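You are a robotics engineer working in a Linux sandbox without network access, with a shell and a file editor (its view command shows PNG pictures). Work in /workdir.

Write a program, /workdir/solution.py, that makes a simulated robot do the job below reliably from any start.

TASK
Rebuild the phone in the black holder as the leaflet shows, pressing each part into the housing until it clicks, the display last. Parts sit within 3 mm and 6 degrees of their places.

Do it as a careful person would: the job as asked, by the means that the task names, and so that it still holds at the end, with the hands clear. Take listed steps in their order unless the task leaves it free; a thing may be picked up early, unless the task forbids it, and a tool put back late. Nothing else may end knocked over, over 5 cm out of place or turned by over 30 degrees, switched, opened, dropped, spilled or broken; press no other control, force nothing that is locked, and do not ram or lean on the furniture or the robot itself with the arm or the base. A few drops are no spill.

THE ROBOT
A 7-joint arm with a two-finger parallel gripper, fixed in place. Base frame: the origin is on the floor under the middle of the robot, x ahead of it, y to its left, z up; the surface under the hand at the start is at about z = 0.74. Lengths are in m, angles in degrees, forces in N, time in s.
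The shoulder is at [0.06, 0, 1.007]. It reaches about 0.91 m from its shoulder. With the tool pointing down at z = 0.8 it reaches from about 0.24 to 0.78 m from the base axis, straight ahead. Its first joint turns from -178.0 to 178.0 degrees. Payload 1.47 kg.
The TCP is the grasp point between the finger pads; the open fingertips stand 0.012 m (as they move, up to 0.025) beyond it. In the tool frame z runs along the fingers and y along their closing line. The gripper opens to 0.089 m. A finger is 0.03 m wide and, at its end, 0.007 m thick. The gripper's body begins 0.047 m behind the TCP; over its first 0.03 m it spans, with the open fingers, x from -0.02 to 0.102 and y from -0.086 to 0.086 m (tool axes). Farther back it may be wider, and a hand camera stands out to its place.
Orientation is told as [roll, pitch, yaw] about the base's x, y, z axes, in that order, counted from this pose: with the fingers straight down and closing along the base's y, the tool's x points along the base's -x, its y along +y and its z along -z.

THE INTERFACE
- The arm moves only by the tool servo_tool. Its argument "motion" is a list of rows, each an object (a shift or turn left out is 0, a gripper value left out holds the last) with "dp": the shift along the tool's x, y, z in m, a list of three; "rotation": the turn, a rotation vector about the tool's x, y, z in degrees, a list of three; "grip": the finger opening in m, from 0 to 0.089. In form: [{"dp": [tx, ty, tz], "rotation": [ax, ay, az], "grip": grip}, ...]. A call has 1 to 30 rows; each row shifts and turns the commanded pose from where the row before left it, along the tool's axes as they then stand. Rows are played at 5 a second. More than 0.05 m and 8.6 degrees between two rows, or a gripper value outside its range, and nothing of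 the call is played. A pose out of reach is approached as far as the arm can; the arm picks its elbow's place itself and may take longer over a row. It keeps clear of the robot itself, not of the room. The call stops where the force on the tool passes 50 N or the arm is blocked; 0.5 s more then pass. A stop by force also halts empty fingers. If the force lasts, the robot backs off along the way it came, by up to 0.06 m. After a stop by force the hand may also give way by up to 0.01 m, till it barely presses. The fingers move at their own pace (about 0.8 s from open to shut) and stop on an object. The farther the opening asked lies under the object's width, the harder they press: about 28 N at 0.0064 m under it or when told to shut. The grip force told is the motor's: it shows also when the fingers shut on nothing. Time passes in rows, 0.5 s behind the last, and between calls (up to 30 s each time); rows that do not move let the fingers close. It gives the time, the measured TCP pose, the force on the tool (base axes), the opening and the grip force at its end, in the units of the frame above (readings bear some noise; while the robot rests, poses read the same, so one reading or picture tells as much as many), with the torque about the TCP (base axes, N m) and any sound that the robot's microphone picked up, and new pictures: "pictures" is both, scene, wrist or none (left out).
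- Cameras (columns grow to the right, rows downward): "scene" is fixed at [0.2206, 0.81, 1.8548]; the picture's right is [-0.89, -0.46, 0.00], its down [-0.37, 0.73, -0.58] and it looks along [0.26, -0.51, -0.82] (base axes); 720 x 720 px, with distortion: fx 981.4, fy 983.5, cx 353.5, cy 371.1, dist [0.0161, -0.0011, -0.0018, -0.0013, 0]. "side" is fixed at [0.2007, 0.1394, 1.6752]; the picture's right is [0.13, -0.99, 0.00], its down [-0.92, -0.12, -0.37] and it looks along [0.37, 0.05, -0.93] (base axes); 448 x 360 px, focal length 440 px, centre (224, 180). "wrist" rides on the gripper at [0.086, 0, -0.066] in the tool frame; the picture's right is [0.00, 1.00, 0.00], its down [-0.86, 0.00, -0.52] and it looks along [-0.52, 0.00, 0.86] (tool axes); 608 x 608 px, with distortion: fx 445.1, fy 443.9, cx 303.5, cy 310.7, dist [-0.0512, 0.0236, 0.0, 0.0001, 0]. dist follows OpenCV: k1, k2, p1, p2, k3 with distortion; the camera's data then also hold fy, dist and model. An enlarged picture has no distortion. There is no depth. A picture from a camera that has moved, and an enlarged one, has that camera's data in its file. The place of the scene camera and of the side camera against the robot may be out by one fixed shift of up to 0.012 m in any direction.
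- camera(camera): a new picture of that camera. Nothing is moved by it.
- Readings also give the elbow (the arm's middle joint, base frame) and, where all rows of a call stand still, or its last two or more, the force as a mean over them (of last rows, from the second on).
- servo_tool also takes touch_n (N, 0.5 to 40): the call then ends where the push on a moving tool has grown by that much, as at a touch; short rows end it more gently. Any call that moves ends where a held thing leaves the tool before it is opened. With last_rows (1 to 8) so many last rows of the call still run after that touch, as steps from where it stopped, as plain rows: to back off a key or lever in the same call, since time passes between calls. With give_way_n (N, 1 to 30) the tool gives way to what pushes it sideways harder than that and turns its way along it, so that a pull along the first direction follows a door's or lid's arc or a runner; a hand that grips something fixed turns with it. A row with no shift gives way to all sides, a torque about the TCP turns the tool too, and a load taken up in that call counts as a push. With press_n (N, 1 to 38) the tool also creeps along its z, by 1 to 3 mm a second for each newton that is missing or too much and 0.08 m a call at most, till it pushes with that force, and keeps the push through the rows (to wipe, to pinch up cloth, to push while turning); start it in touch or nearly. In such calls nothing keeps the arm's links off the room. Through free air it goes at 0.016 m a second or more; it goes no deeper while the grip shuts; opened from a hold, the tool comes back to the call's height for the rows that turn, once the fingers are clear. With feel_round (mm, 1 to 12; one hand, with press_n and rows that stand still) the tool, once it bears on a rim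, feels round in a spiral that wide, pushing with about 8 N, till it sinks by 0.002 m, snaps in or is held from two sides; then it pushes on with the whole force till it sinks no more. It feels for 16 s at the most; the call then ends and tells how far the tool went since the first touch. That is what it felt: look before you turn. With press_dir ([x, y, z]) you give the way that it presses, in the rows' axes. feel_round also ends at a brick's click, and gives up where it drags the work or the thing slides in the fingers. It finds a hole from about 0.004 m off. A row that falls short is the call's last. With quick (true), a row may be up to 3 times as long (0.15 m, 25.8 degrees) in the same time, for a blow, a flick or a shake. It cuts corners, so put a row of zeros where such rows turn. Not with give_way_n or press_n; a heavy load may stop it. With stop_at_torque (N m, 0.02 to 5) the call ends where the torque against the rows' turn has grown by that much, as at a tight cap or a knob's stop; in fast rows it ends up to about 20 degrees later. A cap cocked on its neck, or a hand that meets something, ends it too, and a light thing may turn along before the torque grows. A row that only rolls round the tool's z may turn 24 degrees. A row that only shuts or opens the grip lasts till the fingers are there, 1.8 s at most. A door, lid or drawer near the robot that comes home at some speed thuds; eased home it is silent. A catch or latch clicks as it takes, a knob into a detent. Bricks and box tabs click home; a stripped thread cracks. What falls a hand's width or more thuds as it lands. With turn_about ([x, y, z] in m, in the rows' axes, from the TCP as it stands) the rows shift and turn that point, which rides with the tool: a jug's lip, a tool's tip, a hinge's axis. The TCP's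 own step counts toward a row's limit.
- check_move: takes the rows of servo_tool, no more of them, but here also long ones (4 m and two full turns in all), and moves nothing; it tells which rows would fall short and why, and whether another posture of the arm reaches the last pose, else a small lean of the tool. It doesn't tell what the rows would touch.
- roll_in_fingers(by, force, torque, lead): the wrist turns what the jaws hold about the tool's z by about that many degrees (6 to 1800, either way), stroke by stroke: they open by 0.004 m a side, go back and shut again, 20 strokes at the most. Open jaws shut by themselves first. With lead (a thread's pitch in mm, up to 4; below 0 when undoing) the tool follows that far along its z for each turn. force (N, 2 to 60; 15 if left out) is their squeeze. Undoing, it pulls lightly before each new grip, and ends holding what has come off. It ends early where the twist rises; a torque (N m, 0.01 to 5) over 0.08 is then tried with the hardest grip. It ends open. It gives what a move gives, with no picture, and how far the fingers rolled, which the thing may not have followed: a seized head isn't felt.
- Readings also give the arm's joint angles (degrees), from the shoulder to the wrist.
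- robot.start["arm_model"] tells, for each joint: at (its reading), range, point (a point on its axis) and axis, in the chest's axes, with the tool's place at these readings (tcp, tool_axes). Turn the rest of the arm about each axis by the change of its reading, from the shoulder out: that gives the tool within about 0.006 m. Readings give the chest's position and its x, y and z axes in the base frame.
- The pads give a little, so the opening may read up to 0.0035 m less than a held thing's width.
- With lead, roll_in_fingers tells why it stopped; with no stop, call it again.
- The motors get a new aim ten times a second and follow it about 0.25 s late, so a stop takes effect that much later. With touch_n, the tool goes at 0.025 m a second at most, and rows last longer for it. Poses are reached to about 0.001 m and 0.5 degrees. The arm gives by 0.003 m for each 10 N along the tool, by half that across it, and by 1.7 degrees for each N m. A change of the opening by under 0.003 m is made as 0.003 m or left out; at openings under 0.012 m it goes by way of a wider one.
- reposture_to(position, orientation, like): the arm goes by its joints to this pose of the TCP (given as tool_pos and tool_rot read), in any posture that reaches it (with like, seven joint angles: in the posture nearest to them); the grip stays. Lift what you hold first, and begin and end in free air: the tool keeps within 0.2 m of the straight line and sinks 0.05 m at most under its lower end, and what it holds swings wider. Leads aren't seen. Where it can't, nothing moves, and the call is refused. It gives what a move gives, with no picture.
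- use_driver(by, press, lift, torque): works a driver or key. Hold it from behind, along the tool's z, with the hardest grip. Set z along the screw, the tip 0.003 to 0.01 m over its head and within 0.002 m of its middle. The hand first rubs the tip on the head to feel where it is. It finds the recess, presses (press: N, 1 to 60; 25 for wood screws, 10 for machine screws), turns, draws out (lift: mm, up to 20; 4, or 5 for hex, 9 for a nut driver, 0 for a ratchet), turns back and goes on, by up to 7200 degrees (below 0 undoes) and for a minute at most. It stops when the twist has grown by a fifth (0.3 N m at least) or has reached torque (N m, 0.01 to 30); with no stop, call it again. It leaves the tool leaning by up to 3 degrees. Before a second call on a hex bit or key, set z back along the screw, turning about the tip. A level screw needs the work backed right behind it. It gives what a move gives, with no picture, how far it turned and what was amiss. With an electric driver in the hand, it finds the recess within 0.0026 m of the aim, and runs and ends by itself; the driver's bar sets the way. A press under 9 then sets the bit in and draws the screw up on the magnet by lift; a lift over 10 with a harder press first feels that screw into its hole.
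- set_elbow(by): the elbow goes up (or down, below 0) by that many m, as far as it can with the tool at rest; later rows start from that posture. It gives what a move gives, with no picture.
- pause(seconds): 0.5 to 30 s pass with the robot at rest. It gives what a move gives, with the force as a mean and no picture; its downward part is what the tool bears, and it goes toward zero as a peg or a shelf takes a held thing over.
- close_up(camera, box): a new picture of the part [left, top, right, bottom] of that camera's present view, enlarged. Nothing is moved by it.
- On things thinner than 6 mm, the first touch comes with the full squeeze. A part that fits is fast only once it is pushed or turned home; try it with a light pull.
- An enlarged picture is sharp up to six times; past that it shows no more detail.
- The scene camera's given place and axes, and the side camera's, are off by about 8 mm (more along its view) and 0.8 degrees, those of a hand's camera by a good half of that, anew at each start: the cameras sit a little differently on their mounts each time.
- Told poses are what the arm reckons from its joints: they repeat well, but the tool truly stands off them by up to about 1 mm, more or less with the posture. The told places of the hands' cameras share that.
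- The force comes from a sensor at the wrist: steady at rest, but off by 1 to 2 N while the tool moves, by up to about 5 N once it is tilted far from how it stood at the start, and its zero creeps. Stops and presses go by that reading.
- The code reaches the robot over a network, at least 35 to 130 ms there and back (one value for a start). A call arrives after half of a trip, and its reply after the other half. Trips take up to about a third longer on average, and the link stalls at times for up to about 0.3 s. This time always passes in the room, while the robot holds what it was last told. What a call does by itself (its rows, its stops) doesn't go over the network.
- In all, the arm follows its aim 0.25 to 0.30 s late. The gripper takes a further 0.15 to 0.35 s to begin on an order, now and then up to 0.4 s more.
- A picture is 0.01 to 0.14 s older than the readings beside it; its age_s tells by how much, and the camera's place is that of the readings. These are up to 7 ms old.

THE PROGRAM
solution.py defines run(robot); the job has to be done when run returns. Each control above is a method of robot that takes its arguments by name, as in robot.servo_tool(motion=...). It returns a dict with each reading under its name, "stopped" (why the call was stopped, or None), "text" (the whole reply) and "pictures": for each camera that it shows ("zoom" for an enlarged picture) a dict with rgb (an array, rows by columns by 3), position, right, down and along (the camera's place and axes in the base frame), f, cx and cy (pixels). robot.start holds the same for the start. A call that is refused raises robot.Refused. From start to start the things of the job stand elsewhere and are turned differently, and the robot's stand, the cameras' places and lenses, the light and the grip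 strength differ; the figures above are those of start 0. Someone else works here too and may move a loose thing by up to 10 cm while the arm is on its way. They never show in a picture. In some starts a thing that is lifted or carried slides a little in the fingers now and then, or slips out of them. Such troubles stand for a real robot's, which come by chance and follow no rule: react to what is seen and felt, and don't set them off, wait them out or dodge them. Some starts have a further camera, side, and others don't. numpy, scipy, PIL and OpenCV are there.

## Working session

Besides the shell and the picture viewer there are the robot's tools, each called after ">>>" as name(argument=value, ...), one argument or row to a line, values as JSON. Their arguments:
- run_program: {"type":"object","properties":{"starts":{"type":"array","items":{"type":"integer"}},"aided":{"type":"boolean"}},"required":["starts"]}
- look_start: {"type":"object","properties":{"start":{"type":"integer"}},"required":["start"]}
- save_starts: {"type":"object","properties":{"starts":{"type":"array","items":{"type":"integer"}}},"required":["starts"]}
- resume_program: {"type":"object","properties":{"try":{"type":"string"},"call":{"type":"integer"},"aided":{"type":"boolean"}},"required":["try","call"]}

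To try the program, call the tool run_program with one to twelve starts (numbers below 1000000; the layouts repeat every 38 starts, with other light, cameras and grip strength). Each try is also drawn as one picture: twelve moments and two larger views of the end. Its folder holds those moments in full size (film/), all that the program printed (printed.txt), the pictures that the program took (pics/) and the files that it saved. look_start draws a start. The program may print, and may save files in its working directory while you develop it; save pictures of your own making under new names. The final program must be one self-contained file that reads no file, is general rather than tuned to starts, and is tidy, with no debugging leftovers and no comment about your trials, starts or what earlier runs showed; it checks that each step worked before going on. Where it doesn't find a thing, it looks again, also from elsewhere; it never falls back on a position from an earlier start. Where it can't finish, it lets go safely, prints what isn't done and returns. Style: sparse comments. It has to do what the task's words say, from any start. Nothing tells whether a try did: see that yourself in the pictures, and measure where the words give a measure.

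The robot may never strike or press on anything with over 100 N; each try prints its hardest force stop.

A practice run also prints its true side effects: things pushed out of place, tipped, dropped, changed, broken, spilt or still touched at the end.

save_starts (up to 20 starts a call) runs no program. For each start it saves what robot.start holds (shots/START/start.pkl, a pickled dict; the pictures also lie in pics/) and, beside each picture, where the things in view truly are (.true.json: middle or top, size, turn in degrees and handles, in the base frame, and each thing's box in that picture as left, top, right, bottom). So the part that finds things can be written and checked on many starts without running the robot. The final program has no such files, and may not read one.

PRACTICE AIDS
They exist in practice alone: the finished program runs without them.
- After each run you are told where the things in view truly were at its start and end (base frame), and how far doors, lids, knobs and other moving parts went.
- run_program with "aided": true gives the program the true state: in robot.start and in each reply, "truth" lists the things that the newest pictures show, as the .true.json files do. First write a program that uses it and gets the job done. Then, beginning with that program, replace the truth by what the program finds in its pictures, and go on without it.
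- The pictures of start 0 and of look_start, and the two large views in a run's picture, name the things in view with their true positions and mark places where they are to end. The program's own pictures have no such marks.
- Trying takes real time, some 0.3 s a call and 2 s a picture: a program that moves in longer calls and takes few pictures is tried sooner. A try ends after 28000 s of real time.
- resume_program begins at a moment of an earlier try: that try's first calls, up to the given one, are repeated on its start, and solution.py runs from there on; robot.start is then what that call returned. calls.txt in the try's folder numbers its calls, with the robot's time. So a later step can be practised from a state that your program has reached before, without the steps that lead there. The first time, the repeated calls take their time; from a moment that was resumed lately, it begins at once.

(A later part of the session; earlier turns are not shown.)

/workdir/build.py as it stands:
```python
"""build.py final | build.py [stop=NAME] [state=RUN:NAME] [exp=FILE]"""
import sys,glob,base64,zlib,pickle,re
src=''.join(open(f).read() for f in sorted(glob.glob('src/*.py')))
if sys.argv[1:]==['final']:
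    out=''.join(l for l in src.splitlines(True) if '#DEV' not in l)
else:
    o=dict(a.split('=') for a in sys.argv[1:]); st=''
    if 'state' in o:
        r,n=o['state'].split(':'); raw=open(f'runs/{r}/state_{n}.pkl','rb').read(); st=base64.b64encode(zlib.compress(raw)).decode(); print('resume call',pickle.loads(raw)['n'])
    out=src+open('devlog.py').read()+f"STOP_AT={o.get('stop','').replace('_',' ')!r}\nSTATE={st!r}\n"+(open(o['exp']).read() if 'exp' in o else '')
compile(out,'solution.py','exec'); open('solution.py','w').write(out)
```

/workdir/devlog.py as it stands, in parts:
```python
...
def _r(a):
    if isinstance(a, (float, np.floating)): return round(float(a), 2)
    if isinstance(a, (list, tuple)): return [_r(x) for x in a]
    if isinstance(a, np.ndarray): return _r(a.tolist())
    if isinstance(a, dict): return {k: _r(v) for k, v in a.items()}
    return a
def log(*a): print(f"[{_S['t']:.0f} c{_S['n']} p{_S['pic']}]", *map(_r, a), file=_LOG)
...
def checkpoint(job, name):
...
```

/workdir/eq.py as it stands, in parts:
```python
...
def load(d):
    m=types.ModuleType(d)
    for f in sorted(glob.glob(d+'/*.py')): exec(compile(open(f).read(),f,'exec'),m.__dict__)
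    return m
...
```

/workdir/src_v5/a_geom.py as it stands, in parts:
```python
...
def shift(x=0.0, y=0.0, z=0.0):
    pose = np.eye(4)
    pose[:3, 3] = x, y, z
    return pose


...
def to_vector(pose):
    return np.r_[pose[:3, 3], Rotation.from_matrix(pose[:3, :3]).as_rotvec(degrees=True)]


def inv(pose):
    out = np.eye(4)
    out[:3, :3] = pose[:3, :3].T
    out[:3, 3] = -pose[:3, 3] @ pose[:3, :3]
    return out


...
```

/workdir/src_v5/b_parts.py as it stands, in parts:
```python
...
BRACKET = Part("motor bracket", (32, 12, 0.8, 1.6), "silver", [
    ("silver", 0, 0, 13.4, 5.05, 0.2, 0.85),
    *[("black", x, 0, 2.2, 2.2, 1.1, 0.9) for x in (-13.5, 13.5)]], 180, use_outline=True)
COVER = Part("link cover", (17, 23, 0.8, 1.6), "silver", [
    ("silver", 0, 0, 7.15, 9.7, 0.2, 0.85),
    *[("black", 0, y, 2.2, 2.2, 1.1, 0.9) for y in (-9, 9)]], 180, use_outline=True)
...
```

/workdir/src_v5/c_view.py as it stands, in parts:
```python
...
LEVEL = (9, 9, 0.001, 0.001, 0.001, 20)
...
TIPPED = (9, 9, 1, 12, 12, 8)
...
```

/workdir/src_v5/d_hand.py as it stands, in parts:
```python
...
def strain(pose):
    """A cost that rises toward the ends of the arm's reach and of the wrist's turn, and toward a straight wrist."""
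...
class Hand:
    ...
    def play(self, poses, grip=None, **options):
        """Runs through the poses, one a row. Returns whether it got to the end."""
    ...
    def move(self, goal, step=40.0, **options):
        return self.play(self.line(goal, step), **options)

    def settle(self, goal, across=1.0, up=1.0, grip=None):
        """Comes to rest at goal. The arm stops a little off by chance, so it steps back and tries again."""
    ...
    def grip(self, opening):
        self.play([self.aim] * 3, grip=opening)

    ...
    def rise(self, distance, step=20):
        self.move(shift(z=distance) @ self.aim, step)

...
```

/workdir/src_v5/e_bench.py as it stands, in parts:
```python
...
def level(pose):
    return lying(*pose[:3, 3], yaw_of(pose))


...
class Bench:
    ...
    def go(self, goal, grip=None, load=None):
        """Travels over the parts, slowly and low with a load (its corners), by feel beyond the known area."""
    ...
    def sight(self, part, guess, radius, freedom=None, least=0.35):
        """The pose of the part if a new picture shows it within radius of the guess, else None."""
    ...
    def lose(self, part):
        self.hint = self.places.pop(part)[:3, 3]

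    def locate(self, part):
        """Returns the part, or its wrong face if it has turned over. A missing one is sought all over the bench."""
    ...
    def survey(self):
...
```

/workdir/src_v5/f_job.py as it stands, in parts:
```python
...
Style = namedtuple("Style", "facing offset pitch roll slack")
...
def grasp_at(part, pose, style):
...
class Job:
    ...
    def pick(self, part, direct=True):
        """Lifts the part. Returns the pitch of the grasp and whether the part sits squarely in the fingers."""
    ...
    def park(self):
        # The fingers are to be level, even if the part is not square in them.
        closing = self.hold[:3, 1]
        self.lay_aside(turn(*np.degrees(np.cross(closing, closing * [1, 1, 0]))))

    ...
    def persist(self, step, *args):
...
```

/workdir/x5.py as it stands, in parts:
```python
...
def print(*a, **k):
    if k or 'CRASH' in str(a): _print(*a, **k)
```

```bash
cd /workdir && cat src/c_view.py; ls x*.py; grep -l "COVER\|BRACKET" x*.py; grep -h -c "" /dev/null; for f in runs/*/log.txt; do if grep -q "TROUBLE.*\(link cover\|motor bracket\)" $f; then echo $f $(grep -c "TROUBLE.*\(link cover\|motor bracket\)" $f) $(grep -c "FAILED" $f); fi; done
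```

```text
# ---------------------------------------------------------------- pictures

class View:
    """A picture with its camera; mount corrects the told place of the camera and gain its colour cast."""

    def __init__(self, picture, mount=np.eye(4), gain=1.0):
        self.rgb = np.ascontiguousarray(np.minimum(picture["rgb"] * gain, 255), np.float32)
        self.told = shift(*np.multiply(picture["position"], 1000.0))
        axes = np.array([picture["right"], picture["down"], picture["along"]], float).T
        self.told[:3, :3] = Rotation.from_matrix(axes).as_matrix()
        self.pose = self.told @ mount
        self.f = np.array([picture["f"], picture.get("fy", picture["f"])], float)
        self.centre = np.array([picture["cx"], picture["cy"]]) - 0.5
        self.dist = picture.get("dist")
        self.clear = np.ones(self.rgb.shape[:2], np.uint8)
        self.blurred = {}

    def project(self, points):
        c = apply(inv(self.pose), points)
        xy = np.clip(c[..., :2] / np.maximum(c[..., 2:], 1.0), -2, 2)
        if self.dist is not None:
            k1, k2, p1, p2, k3 = self.dist
            x, y = xy[..., 0], xy[..., 1]
            r2 = x * x + y * y
            g = 1 + r2 * (k1 + r2 * (k2 + r2 * k3))
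            xy = np.stack([x * g + 2 * p1 * x * y + p2 * (r2 + 2 * x * x),
                           y * g + p1 * (r2 + 2 * y * y) + 2 * p2 * x * y], -1)
        return xy * self.f + self.centre

    def scale_at(self, points):
        """Pixels to the mm."""
        return self.f[0] / np.maximum(apply(inv(self.pose), points)[..., 2], 1.0)

    def at_height(self, pose, z):
        """The pose moved along the line of sight."""
        ray = pose[:3, 3] - self.pose[:3, 3]
        return shift(*ray / ray[2] * (z - pose[2, 3])) @ pose

    def covered(self, corners):
        hull = cv2.convexHull(self.project(corners).round().astype(np.int32))
        return cv2.fillConvexPoly(np.zeros_like(self.clear), hull, 1)

    def hide(self, corners):
        self.clear &= 1 - self.covered(corners)

    def sample(self, uv, blur):
        """Colours at a 2-D array of picture points, and whether they can be seen."""
        blur = max(round(blur * 2) / 2, 0.5)
        if blur not in self.blurred:
            self.blurred[blur] = cv2.GaussianBlur(self.rgb, (0, 0), blur)
        uv = uv.astype(np.float32)
        return (cv2.remap(self.blurred[blur], uv, None, cv2.INTER_LINEAR, borderMode=cv2.BORDER_REPLICATE),
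                cv2.remap(self.clear, uv, None, cv2.INTER_NEAREST) > 0)


Edges = namedtuple("Edges", "points found across seen")


def find_edges(view, part, pose, reach):
    """Looks for each of the part's edges within reach of where this pose puts it."""
    e = part.edges
    eye = apply(inv(pose), view.pose[:3, 3])
    points = np.c_[e[:, :2], np.where(((eye[:2] - e[:, :2]) * e[:, 2:4]).sum(1) > 0, e[:, 4], e[:, 5])]
    normals = np.c_[e[:, 2:4], np.zeros(len(e))]
    uv = view.project(apply(pose, points))
    along = view.project(apply(pose, points + 0.1 * np.cross([0, 0, 1], normals))) - uv
    along /= np.maximum(norm(along), 1e-9)[:, None]
    across = along[:, ::-1] * [-1, 1]
    scale = view.scale_at(apply(pose, points))
    half = max(reach * np.median(scale), 3.0)
    offsets = np.linspace(-half, half, 21)
    step = offsets[1] - offsets[0]
    line = uv[:, None] + offsets[:, None] * across[:, None]
    blur = min(max(0.7 * step, 1.0), 3.0)
    colours, clear = zip(*[view.sample(line + k * max(step, 1.5) * along[:, None], blur) for k in (-1, 0, 1)])
    slope = np.gradient(np.mean(colours, 0), axis=1) / min(step, 1.4)
    strength = np.where(e[:, 6:9].any(1, keepdims=True), (slope * e[:, None, 6:9]).sum(-1), norm(slope))
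    rows = np.arange(len(e))
    best = np.argmax((strength * clear[1] * (1 - 0.5 * (offsets / half) ** 2))[:, 1:-1], 1) + 1
    before, peak, after = (strength[rows, best + k] for k in (-1, 0, 1))
    exact = offsets[best] + step * np.clip(0.5 * (after - before) / np.maximum(2 * peak - before - after, 1e-6), -1, 1)
    seen = clear[1][:, 6:15].all(1)
    good = seen & (peak > np.minimum(2.5, 0.8 + 0.04 * colours[1].mean((1, 2))))
    found = uv + exact[:, None] * across
    return Edges(points[good], found[good], (across / scale[:, None])[good], seen)


Fit = namedtuple("Fit", "pose agreement visible")

# How far a pose may stray from the guess, in the part's axes: three shifts and three turns.
LEVEL = (9, 9, 0.001, 0.001, 0.001, 20)
RAISED = (9, 9, 9, 0.001, 0.001, 20)
TIPPED = (9, 9, 1, 12, 12, 8)
FREE = (9, 9, 9, 20, 20, 20)


def fit_pose(view, part, guess, freedom=LEVEL, reach=1.2):
    """Fits the part's edges to the picture; agreement is the share of the edges in sight that match."""
    freedom = np.array(freedom, float)
    if part.period == 0:
        freedom[5] = 0.001
    x = np.zeros(6)
    grain = max(0.06, 0.7 / view.scale_at(guess[:3, 3]))

    def errors(at):
        return ((view.project(apply(guess @ from_vector(at), edges.points)) - edges.found) * edges.across).sum(1)

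    for reach in np.geomspace(reach, 0.35, 3 if reach < 2 else 5):
        edges = find_edges(view, part, guess @ from_vector(x), reach)
        r = errors(x)
        jac = np.stack([(errors(x + d) - r) / 0.01 for d in np.eye(6) * 0.01], 1)
        move = np.zeros(6)
        for spread in np.geomspace(max(reach / 2, grain), max(reach / 6, grain), 6):
            weight = 1 / (1 + ((r + jac @ move) / spread) ** 2) ** 2 / (3 * spread) ** 2
            stiffness = jac.T * weight @ jac + np.diag(freedom ** -2)
            move = -np.linalg.solve(stiffness, jac.T @ (weight * r) + x / freedom ** 2)
        x += move
    agreement = (abs(errors(x)) < 2 * grain).sum() / max(edges.seen.sum(), 1)
    return Fit(guess @ from_vector(x), agreement, edges.seen.mean())


def support(fit):
    return fit.agreement * fit.visible


def grid_on(plane, width, height, scale):
    """Points of a plane as the pixels of a picture from above."""
    xs = (np.arange(2 * int(width * scale / 2) + 1) - int(width * scale / 2)) / scale
    ys = (np.arange(2 * int(height * scale / 2) + 1) - int(height * scale / 2)) / scale
    x, y = np.meshgrid(xs, -ys)
    return apply(plane, np.stack([x, y, 0 * x], -1))


def from_above(view, plane, width, height, scale):
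    points = grid_on(plane, width, height, scale)
    return (*view.sample(view.project(points), 0.4 * view.scale_at(plane[:3, 3]) / scale), points)


def ramp(value, zero, one):
    return np.clip((value - zero) / (one - zero), 0, 1)


def likeness(rgb, scale=1.0):
    """For each colour, how well each pixel shows it. Glare makes black grey and bright colours pale."""
    hue, sat, val = cv2.split(cv2.cvtColor(rgb, cv2.COLOR_RGB2HSV))
    plain = ramp(sat + 0.15 * ramp(abs(hue - 40), 25, 15), 0.40, 0.28)
    around = cv2.morphologyEx(val, cv2.MORPH_CLOSE, np.ones((2 * int(4.5 * scale) + 1,) * 2, np.uint8))
    dark = np.maximum(ramp(val, 140, 70), ramp(val / (around + 1), 0.8, 0.6))
    like = {"black": dark * ramp((sat - 0.2) * val, 14, 5),
            "silver": plain * ramp(val, 60, 85),
            "grey": plain * ramp(val, 35, 55) * ramp(val, 220, 170)}
    glare = ramp(val, 180, 255)
    for name, (centre, spread, least) in HUES.items():
        like[name] = (ramp(abs(wrap(hue - centre)) - 9 * glare ** 2, spread + 6, spread)
                      * ramp(sat * (1 + 0.6 * glare), least - 0.14, least) * ramp(val, 25, 45))
    slope = np.hypot(*map(norm, np.gradient(cv2.GaussianBlur(rgb, (0, 0), 0.3 * scale), 1 / scale, axis=(0, 1))))
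    like["smooth"] = np.float32(ramp(slope / (val + 25), 0.16, 0.08))
    like["edgeless"] = cv2.erode(like["smooth"], np.ones((2, 2), np.uint8))
    return like


def probes(part, scale):
    """Points on the part for each look that it should have there."""
    points = grid_on(np.eye(4), part.w, part.h, 2 * scale)[..., :2].reshape(-1, 2)
    inside = -outside_by(points, 0, 0, part.w, part.h, part.r)
    areas = {part.colour: inside * scale > 0.7, "smooth": (inside > 1.6) & part.overturned}
    for mark in part.marks:
        distance = outside_by(points, *mark[1:6]) * scale
        areas = {colour: area & (distance > 0.7) for colour, area in areas.items()}
        if min(mark.w, mark.h) * scale > 4.5:
            areas[mark.colour] = areas.get(mark.colour, False) | (distance < -0.7)
    chance = np.random.default_rng(0)
    return {colour: chance.permutation(points[area])[:60 if colour == part.colour else 30]
            for colour, area in areas.items() if area.sum() > 12}


Sighting = namedtuple("Sighting", "quality pose")


def search(view, part, guess, radius, yaws, scale, count=1, apart=0.6):
    """The poses near the guess that best show the part's colours; apart is how much its outline counts."""
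    size = 2 * (radius + part.radius) + 12 / scale
    rgb, clear, points = from_above(view, guess @ shift(z=part.thick), size, size, scale)
    like = {colour: np.where(clear, image, np.float32(0.25)) for colour, image in likeness(rgb, scale).items()}
    areas = probes(part, min(scale, view.scale_at(guess[:3, 3])))
    rim = outline(0, 0, part.w, part.h, part.r, (part.w + part.h) / 16)[0]
    places = apply(inv(guess), points)[..., :2].reshape(-1, 2)
    window = np.ones((int(2 * part.radius * scale),) * 2, np.uint8)
    hopeful = np.min([cv2.dilate(like[colour], window) for colour in areas], 0).ravel() > 0.5
    index = np.union1d(np.flatnonzero(hopeful & (abs(places).max(1) <= radius)), [len(places) // 2])

    def share(colour, offsets, yaw):
        steps = (offsets @ turn(z=yaw)[:2, :2].T * scale).round().astype(int) @ [1, -len(clear)]
        return sum(like[colour].take(index + step) for step in steps) / len(steps)

    def score(yaw):
        colours = np.prod([share(*area, yaw) + 0.01 for area in areas.items()], 0) ** (1 / len(areas))
        return (1 - apart * share("edgeless", rim, yaw)) * colours

    scores = np.array([score(yaw) for yaw in yaws])
    best, hits = scores.max(0), []
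    for _ in range(count):
        near = norm(places[index] - places[index[best.argmax()]]) < min(part.w, part.h) / 2
        rows, columns = np.nonzero(scores[:, near] >= best.max() - 0.01)
        yaw = yaws[scores[:, best.argmax()].argmax()]
        yaw += np.median(np.clip(wrap(np.take(yaws, rows) - yaw, part.period or 360), -10, 10))
        hits.append(Sighting(best.max(), guess @ lying(*places[index[near]][columns].mean(0), 0, yaw)))
        best[near] = 0
    return hits


def candidates(view, part, guess, radius, count):
    step = 5 if part.big else 10
    yaws = np.arange(0, max(part.period, 1), step) - part.period // (2 * step) * step
    scale = np.clip(36 / part.radius, 0.6, 2)
    return [hit for hit in search(view, part, guess, radius, yaws, scale, count) if hit.quality > 0.25]


def fit_leaning(view, part, guess, rise):
    """Fits a part that may lean, and lie higher or lower than guessed by about rise, from many first poses."""
    chance, best = np.random.default_rng(0), Fit(guess, 0, 0)
    spread = np.array([1, 1, 0, min(18, 600 / part.h), min(18, 600 / part.w), 2])
    freedom = (*FREE[:2], rise, *FREE[3:])
    for k in range(40 if part.big else 10):
        start = (best.pose if k % 2 else guess) @ from_vector(chance.normal(0, spread / (1 + k % 2)))
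        start = view.at_height(start, start[2, 3] + chance.normal(0, rise / (1 + k % 2)))
        fit = fit_pose(view, part, fit_pose(view, part, start, freedom, 3 if part.big else 2).pose, freedom)
        best = max(best, fit, key=support)
        if best.agreement > 0.9 or k > 9 and not 0.3 < best.agreement < 0.75:
            break
    return best


def examine(view, part, guess, freedom, may_lean=True):
    """Fits the part from a rough pose; the quality tells how well both edges and colours match."""

    def merit(fit):
        change = inv(guess) @ fit.pose
        return support(fit) * (1 - min(0.03 * tilt_of(change) * part.big + 0.02 * norm(change[:2, 3]), 0.15))

    scale = min(64 / part.radius, 4)
    pose = search(view, part, guess, 4, np.arange(-6, 7, 2) if part.period else [0], scale)[0].pose
    wide = [fit_pose(view, part, pose, first, 4) for first in (RAISED, freedom) if part.big]
    close = [fit_pose(view, part, start, freedom) for start in [pose, guess] + [f.pose for f in wide]]
    fit = max(wide + close, key=merit)
    if may_lean and fit.agreement < 0.75 and (freedom != LEVEL or part.thin):
        other = fit_leaning(view, part, pose, freedom[2])
        if merit(other) > merit(fit) and (part.big or other.agreement > 0.85):
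            fit = other
    colours = search(view, part, fit.pose, 0, [0], scale, apart=0)[0].quality
    return Sighting(fit.agreement * min(2 * fit.visible, 1) * colours ** 0.3, fit.pose)

x1.py
x2.py
x3.py
x4.py
x5.py
x6.py
x3.py
x4.py
0
runs/023_start30/log.txt 6 0
runs/027_start1/log.txt 3 9
runs/027_start4/log.txt 2 1
runs/027_start5/log.txt 11 3
runs/028_start6/log.txt 7 0
runs/028_start9/log.txt 12 1
runs/031_start12/log.txt 2 1
runs/031_start13/log.txt 5 4
runs/031_start15/log.txt 5 2
runs/039_start16/log.txt 17 0
runs/039_start17/log.txt 13 0
runs/039_start18/log.txt 2 0
runs/041_start17/log.txt 1 0
runs/044_start52/log.txt 1 0
```

```bash
cd /workdir && cat x3.py; echo ------; cat x4.py; echo -----; cat lg.py mo.py; grep -l "def experiment" runs/*/solution.py | while read f; do d=$(dirname $f); if grep -A12 "def experiment" $f | grep -q "COVER\|BRACKET"; then echo $d; cat $d/printed.txt | head -60 | cut -c1-200; fi; done
```

```text
def experiment(job):
    h, b = job.hand, job.bench
    real = Job.make_fast; rng = np.random.default_rng(); h.chance = rng
    def seen(part):
        seat = b.seat(part) @ shift(z=PROUD); p = b.sight(part, seat, 8, LEVEL, 0.5)
        return None if p is None else to_vector(inv(seat) @ p)[[0, 1, 5]]
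    def make_fast(self, part, squarings=2):
        log('SQ laid', part, seen(part))
        for i in range(8 if part in (LINK, COVER) else 2):
            if h.clicks > job.clicks: log('SQ clicked'); break
            if squarings < 2: break
            keep = b.phone; s = b.seat(part); b.phone = s @ lying(0, 0, 0, rng.choice([-1, 1]) * rng.uniform(5, 9)) @ inv(s) @ keep
            job.square_up(part); b.phone = keep; a = seen(part)
            if a is None: break
            job.square_up(part); log('SQ', part, a, seen(part))
        return real(self, part, squarings)
    Job.make_fast = make_fast
    for part in (LINK, SHIELD, BRACKET, COVER):
        job.persist(job.install, part); h.grip(40); log('SQ final', seen(part))
------

def experiment(job):
    global DEPTH
    h, b = job.hand, job.bench
    rng = np.random.default_rng(1)
    for part in (LINK, COVER, SHIELD, BRACKET):
        DEPTH = 4.3; job.failed = []
        g0 = job.approach(part, True); home = pose = b.places[part]; first = True
        try:
            for pitch, offset, n in ((0, 0, 18), (42, 3.5 * (part is LINK), 12))[:2 if part is not BRACKET else 1]:
                style = Style(g0.style.facing, offset, pitch, 1, 10)
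                g = grasp_at(part, pose, style); b.go(shift(z=25) @ g.tool, grip=g.opening)
                for i in range(n):
                    DEPTH = (4.3, 3.6, 2.9)[i * 3 // n]; staged = i % 2; drop = rng.choice([0.3, 1.6, 3.0]); slack = rng.choice([1.5, 4])
                    h.settle(shift(z=10.5) @ grasp_at(part, pose, style).tool, grip=g.opening); h.grip(g.opening)
                    pose = b.sight(part, level(pose), 4, LEVEL)
                    if first: home = pose; first = False
                    log('X landed', to_vector(inv(home) @ pose))
                    g = grasp_at(part, level(pose), style)
                    h.settle(shift(z=4) @ g.tool, 0.7, 2); h.settle(g.tool, 0.6, 0.35)
                    d = to_vector(inv(g.tool) @ h.pose); depth = DEPTH - h.pose[2, 3] + g.tool[2, 3]
                    if staged: h.grip(g.width + 1)
                    o1 = h.opening
                    h.grip(g.width - 3); hold = inv(level(pose)) @ h.pose; o2 = h.opening
                    h.rise(8, 6)
                    guess = h.pose @ inv(hold); p = b.sight(part, guess, 4, TIPPED, 0.45)
                    if h.opening < g.width - 2.5 or h.squeeze < 1:
                        log('X slipped', part, pitch, depth, staged); continue
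                    job.held, job.width, job.hold = part, g.width, hold
                    if p is not None: hold = inv(shift(*(p - guess)[:3] @ [0, 0, part.thick / 2, 1] * [1, 1, 0]) @ guess) @ h.pose
                    h.settle(shift(z=drop) @ home @ hold, 0.5, 0.4)
                    at = to_vector(inv(home) @ h.pose @ inv(hold))
                    h.grip(g.width + slack); o3, sq = h.opening, h.squeeze
                    if sq > 0.6: h.grip(g.width + 5)
                    job.held = None
                    log('X trial', part, pitch, depth, staged, d[1], None if p is None else to_vector(inv(guess) @ p), at, slack, [o1, o2, o3, sq]); pose = home
                    h.rise(6, 6)
        except Exception as e:
            log('X lost', part, repr(e)); job.held = None; h.rise(30)
-----
import sys,re
run=sys.argv[1]; pat=sys.argv[2] if len(sys.argv)>2 else '.'; sec=sys.argv[3] if len(sys.argv)>3 else None
cur='start'
for l in open(f'runs/{run}/log.txt'):
    if '=====' in l: cur=l.split('===== ')[1].strip()
    if (sec is None or re.fullmatch(sec,cur)) and re.search(pat,l): print(re.sub(r'-?0\.0\b(?!\d)','0',l.rstrip()).replace(', ',' ')[:200])
import sys,re
run=sys.argv[1]; R=[tuple(map(int,a.split('-'))) for a in sys.argv[2:]]
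for m in open(f'runs/{run}/moves.txt'):
    k=int(re.search(r' c(\d+)',m)[1])
    if any(a<=k<=b for a,b in R): print(re.sub(r'stopped in row \d+: ','',re.sub(r'\s+',' ',m))[:140])
runs/024_start35
display link 15 0 0 (-0.2, -0.1) (1.5, 2.3, 10.9) 13.6 5
display link 15 0 5 (-0.1, 7.1) (0.4, 7.5, 13.6) 13.6 7
display link 15 25 0 (-0.6, -0.2) (-0.6, -0.3, 14.8) 14.8 9
display link 15 45 0 (-1.2, -0.2) (-1.0, -0.1, 14.8) 14.8 11
display link 15 45 4 (-1.2, 7.2) (-1.1, 6.8, 14.8) 14.8 13
display link 15 60 0 (-1.3, -0.5) (-1.2, -0.4, 14.8) 14.8 15
shield can 16 0 0 (-0.2, -0.2) (-0.2, -0.3, 16.0) 16.0 20
shield can 16 0 5 (-0.4, 7.4) (-0.3, 6.9, 16.0) 16.0 22
shield can 16 25 0 (-0.7, -0.2) (-0.6, -0.2, 16.0) 16.0 24
shield can 16 45 0 (-1.3, -0.1) (-1.2, -0.2, 16.0) 16.0 26
shield can 16 45 4 (-1.3, 8.0) (-1.0, 7.8, 16.0) 16.0 28
shield can 16 60 0 (-1.5, 0.2) (-1.5, 0.1, 16.0) 15.6 30
link cover 17 0 0 (-0.1, -0.1) (0.2, 0.5, 15.6) 15.6 35
link cover 17 0 5 (-0.5, 8.7) (-0.1, 8.2, 14.8) 14.5 37
link cover 17 25 0 (-0.6, -0.2) (-0.5, 0.2, 16.0) 15.6 39
link cover 17 45 0 (-1.0, 0.0) (-0.9, 0.3, 16.0) 16.0 41
link cover 17 45 4 (-1.0, 8.5) (-1.2, 8.8, 16.3) 16.3 43
link cover 17 60 0 (-1.4, -0.1) (-1.4, -0.1, 16.8) 16.8 45
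runs/038_start8
runs/040_start8
```

```bash
cd /workdir && for r in 039_start16 039_start17 039_start18 041_start17 044_start52; do echo "#### $r"; sed -n '/===== motor bracket/,/===== display$/p' runs/$r/log.txt | grep -E "plan|depth|TROUBLE|INJECT|touch|put|=====" | cut -c1-200 | head -60; done
```

```text
#### 039_start16
[614 c470 p108] ===== motor bracket
[614 c470 p108] plan motor bracket [15.35, [180, 0, 18, 1, 10]] [547.62, 588.71, 752.64, -0.0, 0.0, -117.41]
[627 c477 p109] touch -0.28 7.91
[628 c478 p109] plan motor bracket [15.35, [180, 0, 18, 1, 10]] [547.94, 588.5, 753.1, -0.0, -0.0, -117.36]
[635 c484 p110] depth 4.2 2.48 [-0.01, 1.74, -0.69]
[639 c486 p110] TROUBLE the motor bracket slipped out
[647 c493 p112] plan motor bracket [128.35, [180, 12.0, 42, 1, 5]] [634.34, 567.31, 744.51, -0.0, 0.0, -168.82]
[657 c498 p113] touch 6.75 6.95
[658 c499 p113] plan motor bracket [48.63, [180, 12.0, 42, 1, 10]] [636.42, 568.16, 752.14, -0.0, -0.0, -168.77]
[664 c504 p114] TROUBLE the motor bracket is no longer where it was
[667 c506 p114] plan motor bracket [75.26, [180, -12.0, 42, 1, 5]] [636.42, 568.16, 752.14, -0.0, -0.0, -168.77]
[675 c512 p115] touch 0.0 0.07
[676 c513 p115] plan motor bracket [146.65, [180, 12.0, 42, 1, 5]] [635.52, 568.13, 745.25, -0.0, -0.0, -168.74]
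[686 c521 p116] depth 0.9 -0.15 [2.0, 0.5, -0.6]
[690 c524 p116] TROUBLE the motor bracket slipped out
[698 c531 p118] plan motor bracket [203.01, [180, -12.0, 48, 1, 5]] [632.96, 568.49, 744.28, -0.0, -0.0, -169.34]
[710 c537 p119] touch 0.51 0.05
[711 c538 p119] plan motor bracket [187.03, [180, 12.0, 42, 1, 5]] [633.53, 568.73, 745.24, -0.0, -0.0, -169.2]
[719 c540 p119] TROUBLE the hand did not get where it was going
[722 c542 p119] plan motor bracket [93.7, [180, 12.0, 42, 1, 5]] [633.53, 568.73, 745.24, -0.0, -0.0, -169.2]
[732 c548 p120] touch 6.8 7.1
[733 c549 p120] plan motor bracket [35.3, [180, 12.0, 42, 1, 10]] [635.25, 569.72, 752.29, -0.0, -0.0, -169.27]
[743 c556 p121] depth 4.14 3.09 [1.49, 1.27, -0.41]
[746 c558 p121] TROUBLE the motor bracket slipped out
[754 c565 p123] plan motor bracket [174.62, [180, 12.0, 42, 1, 5]] [633.19, 569.24, 743.88, -0.0, -0.0, -169.31]
[767 c570 p124] touch -0.37 -7.14
[768 c571 p124] TROUBLE the motor bracket is not where it was seen
[776 c578 p126] plan motor bracket [186.98, [180, -12.0, 48, 1, 5]] [633.17, 569.38, 744.38, -0.0, -0.0, -169.38]
[790 c584 p127] touch -0.05 -7.35
[791 c585 p127] TROUBLE the motor bracket is not where it was seen
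[800 c592 p129] plan motor bracket [216.44, [180, 12.0, 42, 1, 5]] [633.2, 569.34, 744.18, -0.0, -0.0, -169.27]
[813 c597 p130] touch -0.17 -7.14
[814 c598 p130] TROUBLE the motor bracket is not where it was seen
[822 c605 p132] plan motor bracket [246.07, [270, -2.0, 60, 1, 10]] [633.6, 569.49, 744.23, -0.0, -0.0, -169.31]
[836 c611 p133] touch 2.32 -5.05
[837 c612 p133] TROUBLE the motor bracket is not where it was seen
[847 c619 p135] plan motor bracket [245.7, [180, -12.0, 54, 1, 5]] [633.32, 569.57, 743.95, -0.0, -0.0, -169.37]
[860 c625 p136] touch 0.22 -7.16
[861 c626 p136] TROUBLE the motor bracket is not where it was seen
[872 c635 p138] plan motor bracket [273.35, [180, 12.0, 36, 1, 5]] [633.17, 569.27, 743.85, -0.0, -0.0, -169.34]
[885 c640 p139] touch 0.21 -7.1
[886 c641 p139] TROUBLE the motor bracket is not where it was seen
[895 c648 p141] plan motor bracket [300.07, [180, -12.0, 60, 1, 5]] [633.33, 569.31, 744.01, -0.0, -0.0, -169.23]
[909 c654 p142] touch 0.19 -7.29
[910 c655 p142] TROUBLE the motor bracket is not where it was seen
[920 c663 p144] plan motor bracket [301.64, [180, 12.0, 48, 1, 5]] [633.21, 569.28, 744.37, -0.0, -0.0, -169.26]
[931 c668 p145] touch -0.33 -7.07
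[932 c669 p145] TROUBLE the motor bracket is not where it was seen
[942 c676 p147] plan motor bracket [329.78, [180, -12.0, 48, 1, 5]] [633.12, 569.44, 744.14, -0.0, -0.0, -169.26]
[955 c681 p148] touch -0.1 -7.37
[956 c682 p148] TROUBLE the motor bracket is not where it was seen
[965 c689 p150] plan motor bracket [350.69, [0, -12.0, -24, 1, 10]] [633.13, 569.35, 743.97, -0.0, -0.0, -169.25]
[972 c690 p150] TROUBLE the hand did not get where it was going
[974 c692 p150] plan motor bracket [357.74, [180, 12.0, 36, 1, 5]] [633.13, 569.35, 743.97, -0.0, -0.0, -169.25]
[987 c697 p151] touch 0.45 -7.1
[988 c698 p151] TROUBLE the motor bracket is not where it was seen
[998 c705 p153] plan motor bracket [382.47, [180, -12.0, 48, 1, 5]] [633.02, 569.29, 744.08, -0.0, -0.0, -169.25]
[1012 c711 p154] touch -0.22 -7.33
[1013 c712 p154] TROUBLE the motor bracket is not where it was seen
[1022 c719 p156] plan motor bracket [383.37, [0, -12.0, -24, 1, 10]] [632.95, 569.24, 744.18, -0.0, -0.0, -169.24]
#### 039_start17
[617 c489 p115] ===== motor bracket
[617 c489 p115] plan motor bracket [11.64, [90, 0, 0, 1, 10]] [541.39, 448.89, 751.91, 0.0, 0.0, -105.55]
[629 c495 p116] touch 0.34 8.13
[630 c496 p116] plan motor bracket [11.64, [90, 0, 0, 1, 10]] [541.05, 448.85, 752.87, -0.0, -0.0, -105.44]
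[637 c502 p117] depth 4.37 2.4 [-0.68, -0.14, 0.02]
[650 c514 p121] put [0.04, 0.62, 5.33, 0.1, 0.0, -0.04]
[666 c525 p122] ===== link cover
[666 c525 p122] plan link cover [8.04, [180, 0, 0, 1, 10]] [529.28, 390.05, 751.23, -0.0, 0.0, -98.45]
[678 c531 p123] touch 0.28 7.98
[678 c532 p123] plan link cover [8.04, [180, 0, 0, 1, 10]] [528.87, 389.62, 752.73, -0.0, -0.0, -98.51]
[686 c538 p124] depth 3.93 2.03 [-0.72, -0.32, 0.03]
[698 c549 p128] put [-0.49, -0.19, 4.8, -0.0, 0.0, 0.09]
[711 c559 p130] TROUBLE misplaced
[711 c559 p130] plan link cover [48.01, [180, -4.5, 6, 1, 10]] [689.04, 120.18, 761.75, 0.0, -0.0, -87.77]
[715 c563 p131] plan link cover [81.31, [180, -4.5, 6, 1, 10]] [688.8, 119.08, 760.45, 0.0, 0.0, -87.63]
[721 c568 p132] depth 1.23 -0.65 [-1.1, -0.1, 1.0]
[725 c571 p132] TROUBLE the link cover slipped out
[763 c596 p137] TROUBLE misplaced
[763 c596 p137] plan link cover [50.43, [180, 4.5, 42, 1, 5]] [690.65, 122.16, 761.75, 0.0, -0.0, -82.61]
[774 c603 p138] touch 0.25 0.99
[775 c604 p138] plan link cover [59.29, [180, 4.5, 42, 1, 5]] [690.31, 122.06, 761.44, 0.0, 0.0, -82.64]
[790 c616 p139] depth 3.58 2.53 [-2.71, 1.54, 6.21]
[812 c636 p143] put [-0.0, 0.09, 5.17, 0.07, 0.1, 0.29]
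[828 c647 p144] TROUBLE misplaced
[828 c647 p144] plan link cover [56.89, [0, 4.5, -6, 1, 10]] [689.97, 122.33, 761.75, 0.0, -0.0, -90.09]
[838 c652 p145] plan link cover [7.63, [0, 0, 0, 1, 10]] [690.56, 122.97, 764.48, 7.01, 3.52, -89.88]
[845 c657 p146] depth 1.57 -0.3 [-1.1, -0.4, 1.2]
[860 c666 p147] plan link cover [78.61, [0, 0, 42, 1, 10]] [459.99, 160.52, 740.75, 0.0, 0.0, -75.03]
[870 c672 p148] touch 0.34 6.5
[870 c673 p148] plan link cover [8.25, [0, 0, 0, 1, 10]] [460.98, 160.33, 747.25, 0.0, 0.0, -75.21]
[881 c681 p149] depth 1.25 -0.65 [-1.0, -0.1, 0.7]
[885 c684 p149] TROUBLE the link cover slipped out
[894 c691 p151] plan link cover [13.17, [90, 0, 6, 1, 10]] [461.99, 160.33, 748.17, -0.0, -0.0, -75.4]
[904 c696 p152] touch 0.77 0.07
[905 c697 p152] plan link cover [13.17, [90, 0, 6, 1, 10]] [461.12, 160.2, 747.31, 0.0, 0.0, -75.3]
[912 c702 p153] depth 1.27 -0.61 [-0.8, -0.1, 0.4]
[915 c705 p153] TROUBLE the link cover slipped out
[923 c712 p155] plan link cover [31.05, [180, 4.5, -18, 1, 10]] [461.7, 160.09, 747.28, -0.0, 0.0, -74.85]
[934 c717 p156] touch 0.1 0.01
[934 c718 p156] plan link cover [31.05, [180, 4.5, -18, 1, 10]] [461.13, 159.54, 747.26, 0.0, 0.0, -74.82]
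[941 c723 p157] depth 1.15 -0.57 [-0.5, -0.4, 1.4]
[960 c741 p162] put [0.14, -0.5, 4.71, 0.1, 0.2, 0.26]
[962 c744 p163] TROUBLE misplaced
[962 c744 p163] plan link cover [108.17, [0, 4.5, 48, 1, 5]] [690.25, 121.89, 760.45, 0.0, 0.0, -89.82]
[978 c751 p164] touch -0.47 3.44
[979 c752 p164] plan link cover [32.44, [180, 4.5, -6, 1, 10]] [690.69, 122.52, 763.89, 0.0, 0.0, -89.7]
[996 c762 p165] depth -1.33 -3.21 [-1.4, -0.5, 0.9]
[996 c762 p165] TROUBLE something is in the fingers' way at the link cover
[999 c764 p165] plan link cover [38.67, [0, -4.5, 18, 1, 10]] [690.29, 121.34, 763.89, 0.0, -0.0, -92.06]
[1008 c768 p166] plan link cover [36.33, [0, -4.5, 12, 1, 10]] [690.58, 122.69, 764.79, 6.37, 2.7, -89.47]
[1014 c773 p167] depth 1.63 -0.09 [-0.7, -0.6, 1.3]
[1032 c783 p168] plan link cover [93.6, [0, 4.5, 48, 1, 10]] [419.81, 99.81, 740.75, 0.0, 0.0, -74.95]
[1041 c789 p169] touch 0.14 6.54
[1042 c790 p169] plan link cover [35.86, [0, -4.5, 18, 1, 10]] [420.53, 99.13, 747.29, 0.0, 0.0, -74.93]
[1052 c798 p170] depth 1.87 0.16 [-1.1, -0.4, 1.5]
[1056 c801 p170] TROUBLE the link cover slipped out
[1066 c810 p173] plan link cover [48.92, [180, 0, 42, 1, 10]] [421.71, 97.48, 747.01, 0.0, -0.0, -87.55]
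[1080 c816 p174] touch -0.29 -0.18
[1081 c817 p174] plan link cover [48.92, [180, 0, 42, 1, 10]] [421.1, 97.0, 747.11, 0.0, 0.0, -87.58]
[1088 c823 p175] depth 0.94 -0.11 [-0.9, 0.0, 1.3]
#### 039_start18
[665 c489 p109] ===== motor bracket
[665 c489 p109] plan motor bracket [12.39, [0, 0, 0, 1, 10]] [592.96, 425.27, 755.35, -0.0, -0.0, -102.36]
[676 c495 p110] touch -0.83 7.98
[677 c496 p110] plan motor bracket [12.38, [0, 0, 0, 1, 10]] [593.3, 424.5, 754.47, -0.0, -0.0, -102.28]
[685 c502 p111] depth 4.69 2.4 [-0.58, 0.23, -0.06]
[706 c519 p115] put [0.08, 0.33, 4.67, 0.1, 0.2, 0.1]
[717 c527 p116] ===== link cover
[717 c527 p116] plan link cover [8.06, [180, 0, 0, 1, 10]] [584.19, 366.0, 754.07, -0.0, 0.0, -95.3]
[731 c533 p117] touch -0.48 7.15
[732 c534 p117] plan link cover [8.06, [180, 0, 0, 1, 10]] [584.64, 364.92, 753.65, -0.0, -0.0, -95.33]
[739 c540 p118] depth 4.65 2.4 [-0.64, 0.5, -0.09]
[752 c551 p122] put [-0.26, -0.23, 5.36, 0.0, 0.1, 0.15]
[754 c554 p123] TROUBLE misplaced
[754 c554 p123] plan link cover [79.3, [180, 4.5, -18, 1, 5]] [690.77, 123.71, 762.23, -0.0, -0.0, -90.32]
[765 c560 p124] touch -1.0 5.25
[765 c561 p124] plan link cover [8.11, [180, 0, 0, 1, 10]] [692.26, 122.05, 767.47, -0.0, -0.0, -94.39]
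[776 c569 p125] depth 0.47 -1.43 [-1.3, 0.8, 0.9]
[776 c569 p125] TROUBLE something is in the fingers' way at the link cover
[778 c571 p125] plan link cover [8.47, [0, 0, 0, 1, 10]] [692.42, 122.16, 767.47, -0.0, -0.0, -92.78]
[787 c575 p126] plan link cover [8.28, [0, 0, 0, 1, 10]] [693.0, 122.62, 769.15, -0.0, -0.0, -88.01]
[796 c582 p127] depth 4.41 2.4 [-0.57, 0.43, -0.09]
[799 c584 p127] TROUBLE the link cover slipped out
[810 c592 p128] ===== display
#### 041_start17
[686 c534 p121] ===== motor bracket
[686 c534 p121] plan motor bracket [9.48, [90, 0, 0, 1, 10]] [541.7, 448.43, 752.01, 0.0, -0.0, -105.59]
[700 c541 p122] touch 0.56 8.34
[701 c542 p122] plan motor bracket [9.48, [90, 0, 0, 1, 10]] [541.07, 448.68, 753.0, -0.0, -0.0, -105.67]
[710 c549 p123] depth 3.1 1.2 [-0.69, -0.35, 0.21]
[717 c555 p124] TROUBLE the motor bracket slipped out
[726 c563 p126] plan motor bracket [89.76, [180, 0, 30, 1, 10]] [589.37, 328.43, 743.91, 0.0, -0.0, -99.3]
[740 c569 p127] touch 0.34 0.24
[741 c570 p127] plan motor bracket [60.91, [180, 0, 30, 1, 10]] [588.74, 328.42, 744.9, -0.0, -0.0, -99.25]
[747 c575 p128] depth 0.9 -0.53 [-0.4, 0.4, 0.9]
[771 c595 p132] put [0.28, -0.36, 1.42, -0.09, -0.4, 0.04]
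[786 c606 p133] ===== link cover
[786 c606 p133] plan link cover [5.64, [180, 0, 0, 1, 10]] [529.53, 389.63, 751.14, -0.0, 0.0, -98.54]
[799 c613 p134] touch -0.02 8.0
[800 c614 p134] plan link cover [5.64, [180, 0, 0, 1, 10]] [529.13, 389.61, 752.66, -0.0, -0.0, -98.64]
[807 c620 p135] depth 3.16 1.2 [-0.8, -0.01, 0.16]
[822 c633 p139] put [0.05, 0.3, 3.52, 0.0, -0.3, 0.14]
[832 c641 p140] ===== display
#### 044_start52
[678 c520 p114] ===== motor bracket
[678 c520 p114] plan motor bracket [10.3, [90, 0, 0, 1, 10]] [423.25, 498.4, 750.37, 0.0, 0.0, -87.22]
[691 c527 p115] touch 0.24 8.27
[692 c528 p115] plan motor bracket [10.3, [90, 0, 0, 1, 10]] [422.85, 499.11, 753.2, 0.0, 0.0, -87.39]
[699 c534 p116] depth 3.5 1.4 [-0.13, 0.71, 0.23]
[716 c548 p120] put [-0.06, -0.73, 4.01, -0.2, 0.1, -0.14]
[732 c559 p121] ===== link cover
[732 c559 p121] plan link cover [6.05, [180, 0, 0, 1, 10]] [430.34, 438.52, 750.57, -0.0, 0.0, -80.21]
[745 c567 p122] touch 0.43 8.17
[745 c568 p122] plan link cover [6.05, [180, 0, 0, 1, 10]] [429.15, 438.92, 753.1, 0.0, 0.0, -80.26]
[753 c574 p123] depth 3.1 1.2 [0.17, 0.99, 0.44]
[760 c580 p124] TROUBLE the link cover slipped out
[770 c590 p128] plan link cover [85.55, [180, -4.5, 0, 1, 10]] [511.47, 374.29, 748.95, -24.52, -28.05, -79.44]
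[777 c593 p129] plan link cover [10.56, [180, 4.5, 0, 1, 10]] [510.5, 374.8, 749.75, -24.51, -28.06, -79.48]
[785 c599 p130] depth 3.54 2.01 [0.2, 1.08, 0.33]
[804 c610 p131] plan link cover [63.65, [180, 0, 54, 1, 10]] [409.65, 230.13, 740.93, 0.0, 0.0, -74.67]
[818 c618 p132] touch 1.61 0.17
[819 c619 p132] plan link cover [58.82, [180, 0, 54, 1, 10]] [409.1, 230.54, 741.1, 0.0, 0.0, -75.08]
[826 c624 p133] depth 1.17 0.51 [0.3, 0.7, 0.9]
[865 c654 p139] put [-0.01, 0.09, 0.47, -0.12, 0.2, 0.13]
[880 c665 p140] ===== display
```

```bash
cd /workdir && cat > q8.py <<'E'
import sys,glob,json,cv2,numpy as np
run=sys.argv[1]; a,b=int(sys.argv[2]),int(sys.argv[3])
fs=sorted(glob.glob(f'runs/{run}/pics/*.png'))
ims=[]
for f in fs[a:b]:
    j=json.load(open(f[:-4]+'.json')) 
    im=cv2.resize(cv2.imread(f),(200,200),interpolation=cv2.INTER_AREA)
    al=j.get('along',[0,0,-1]); p=j.get('position',[0,0,0])
    cv2.putText(im,f"{f.split('/')[-1][:3]} z{p[2]*1000:.0f} a{np.degrees(np.arccos(-al[2])):.0f}",(2,12),0,0.45,(0,255,255),1)
    ims.append(im)
while len(ims)%8: ims.append(ims[0]*0)
cv2.imwrite('m.png',np.vstack([np.hstack(ims[i:i+8]) for i in range(0,len(ims),8)]))
print(len(fs), fs[a], fs[-1])
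E
python q8.py 047_start66 123 179
```

```text
179 runs/047_start66/pics/578_zoom.png runs/047_start66/pics/987_zoom.png
```

View /workdir/m.png

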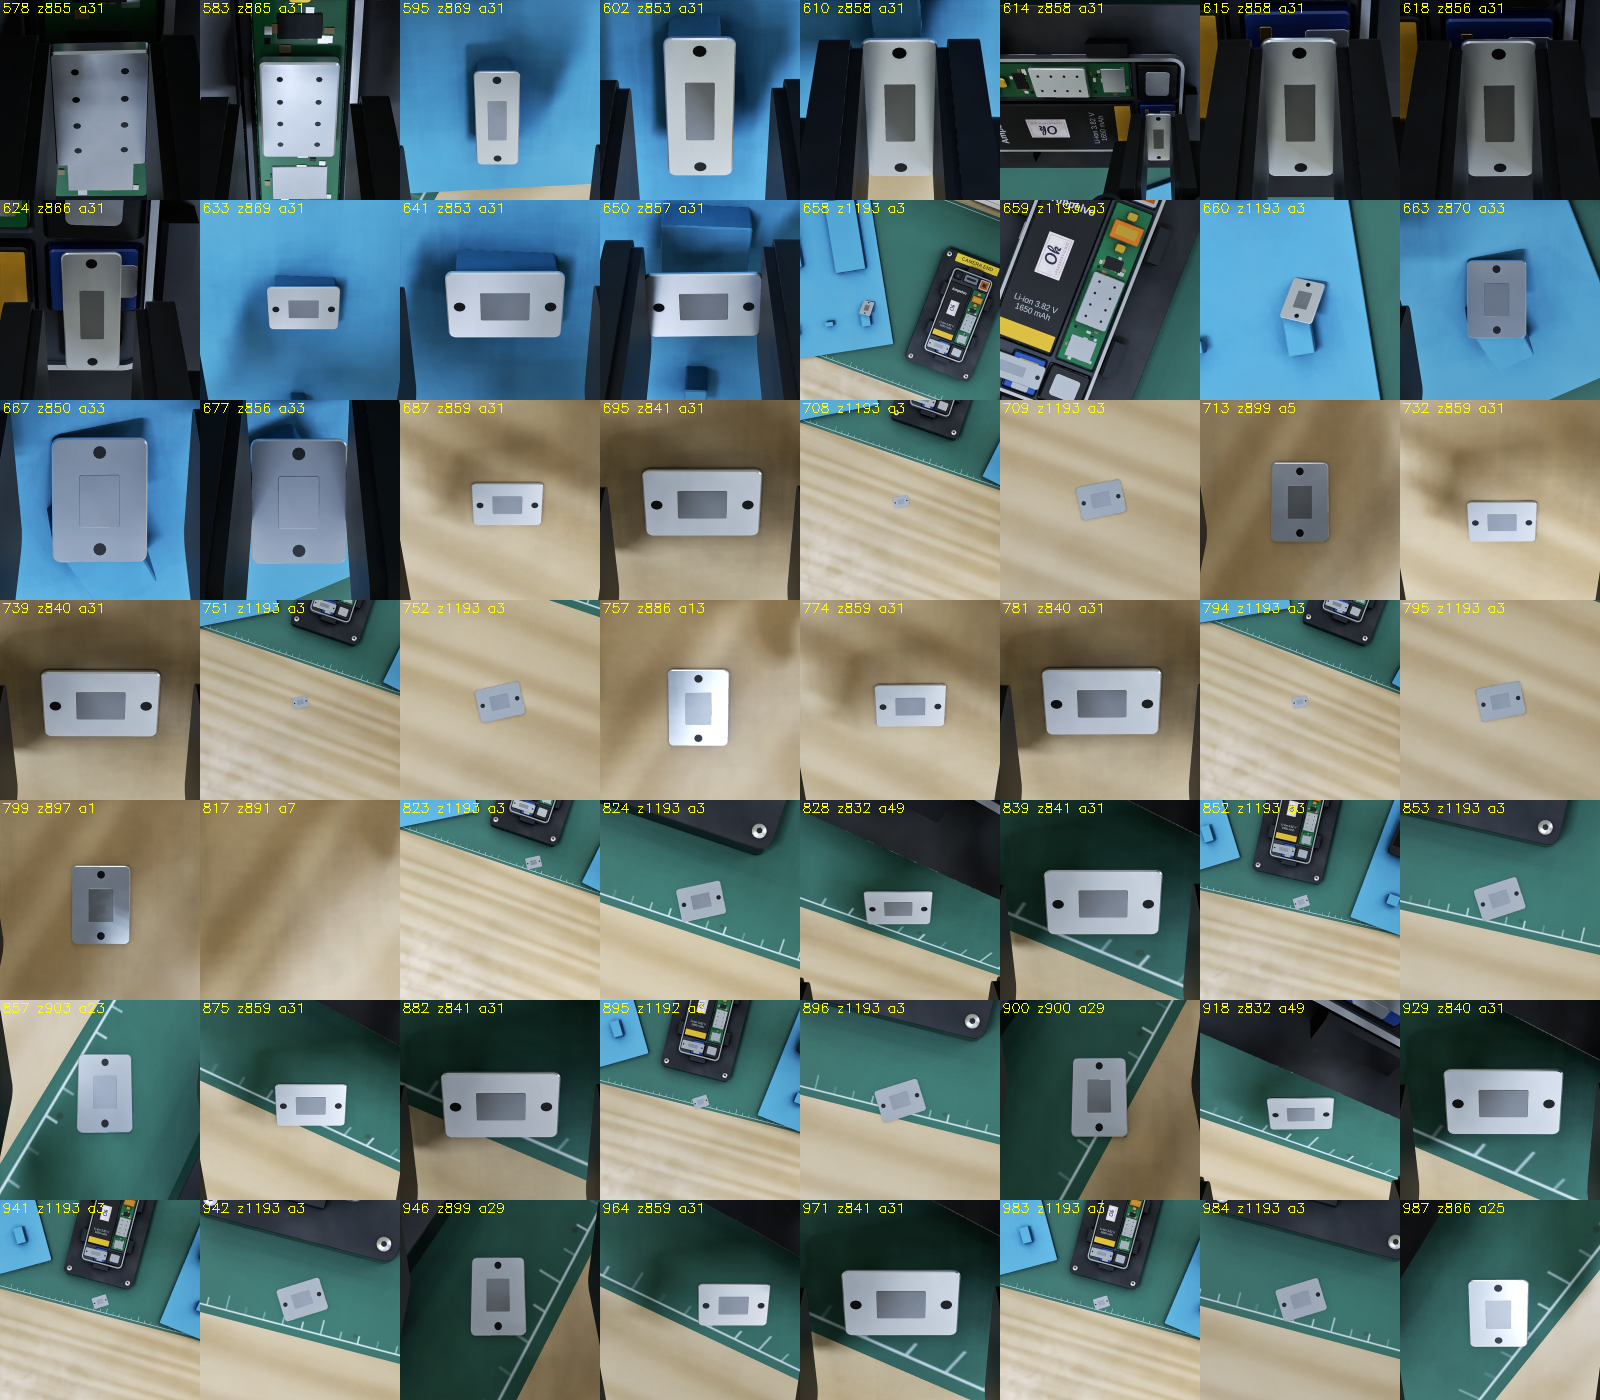

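```bash
cd /workdir && cat > x7.py <<'E'

def _exp(job):
    h, b = job.hand, job.bench
    b.survey(); checkpoint(job, 'survey'); job.persist(job.clear_battery)
    rng = np.random.default_rng()
    for part in [(COVER, BRACKET), (BRACKET, COVER)][rng.integers(2)]:
        def first():
            b.locate(part); job.pick(part); job.park(); return True
        job.persist(first)
        home = b.places[part]
        for pitch in rng.permutation([0, 18, 30, 42, 54]):
            try:
                opts = []
                for facing in (0, 90, 180, 270):
                    g = grasp_at(part, b.places[part], Style(facing, 0, pitch, 1, 10))
                    opts.append((strain(g.tool) + rng.uniform(0, 6), facing))
                style = Style(min(opts)[1], 0, int(pitch), 1, 10)
                g = grasp_at(part, b.places[part], style); b.go(shift(z=25) @ g.tool, grip=g.opening)
                for pre in rng.permutation([0, 1, 1, 2, 3.5]):
                    sq = rng.choice([3, 3, 6])
                    pose = b.places[part]
                    h.settle(shift(z=10.5) @ grasp_at(part, pose, style).tool, 2, 2, grip=g.opening + 4)
                    pose = b.sight(part, level(pose), 8, LEVEL)
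                    if pose is None: b.lose(part); b.locate(part); break
                    b.places[part] = pose = level(pose)
                    g = grasp_at(part, pose, style)
                    h.settle(shift(z=6) @ g.tool, 1, 2, grip=g.opening)
                    h.move(shift(z=-2) @ g.tool, 1, touch_n=2.5)
                    depth = g.depth - h.pose[2, 3] + g.tool[2, 3]; f0 = h.force[2]
                    if pre: h.play([shift(z=-pre) @ h.aim] * 2)
                    f1 = h.force[2]
                    h.grip(g.width + 1.2); f2 = h.force[2]; o1 = h.opening; h.grip(g.width - sq); f3 = h.force[2]; o2 = h.opening
                    d = to_vector(inv(g.tool) @ h.pose)
                    hold = inv(pose) @ h.pose; at = h.pose
                    h.rise(15 + pre, 6); h.play([h.aim] * 2)
                    ok = h.opening > g.width - 2.5 and h.squeeze >= 1
                    guess = h.pose @ inv(hold); p = b.sight(part, guess, 4, TIPPED, 0.5) if ok else None
                    log('X', repr(_r(dict(part=part.name, pitch=int(pitch), w=g.width, pre=float(pre), sq=int(sq), ok=bool(ok), depth=depth, f=[f0, f1, f2, f3], o=[o1, o2, h.opening, h.squeeze], d=d, p=None if p is None else to_vector(inv(guess) @ p)))))
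                    if ok: h.move(shift(z=1) @ at, 6)
                    h.grip(g.opening + 4)
            except (Trouble, job.robot.Refused) as e:
                log('X lost', part, repr(e)); h.rise(30)
                if part not in b.places: break
        h.rise(20)
Job.rebuild = _exp
E
python build.py exp=x7.py
```

```text
(no output)
```

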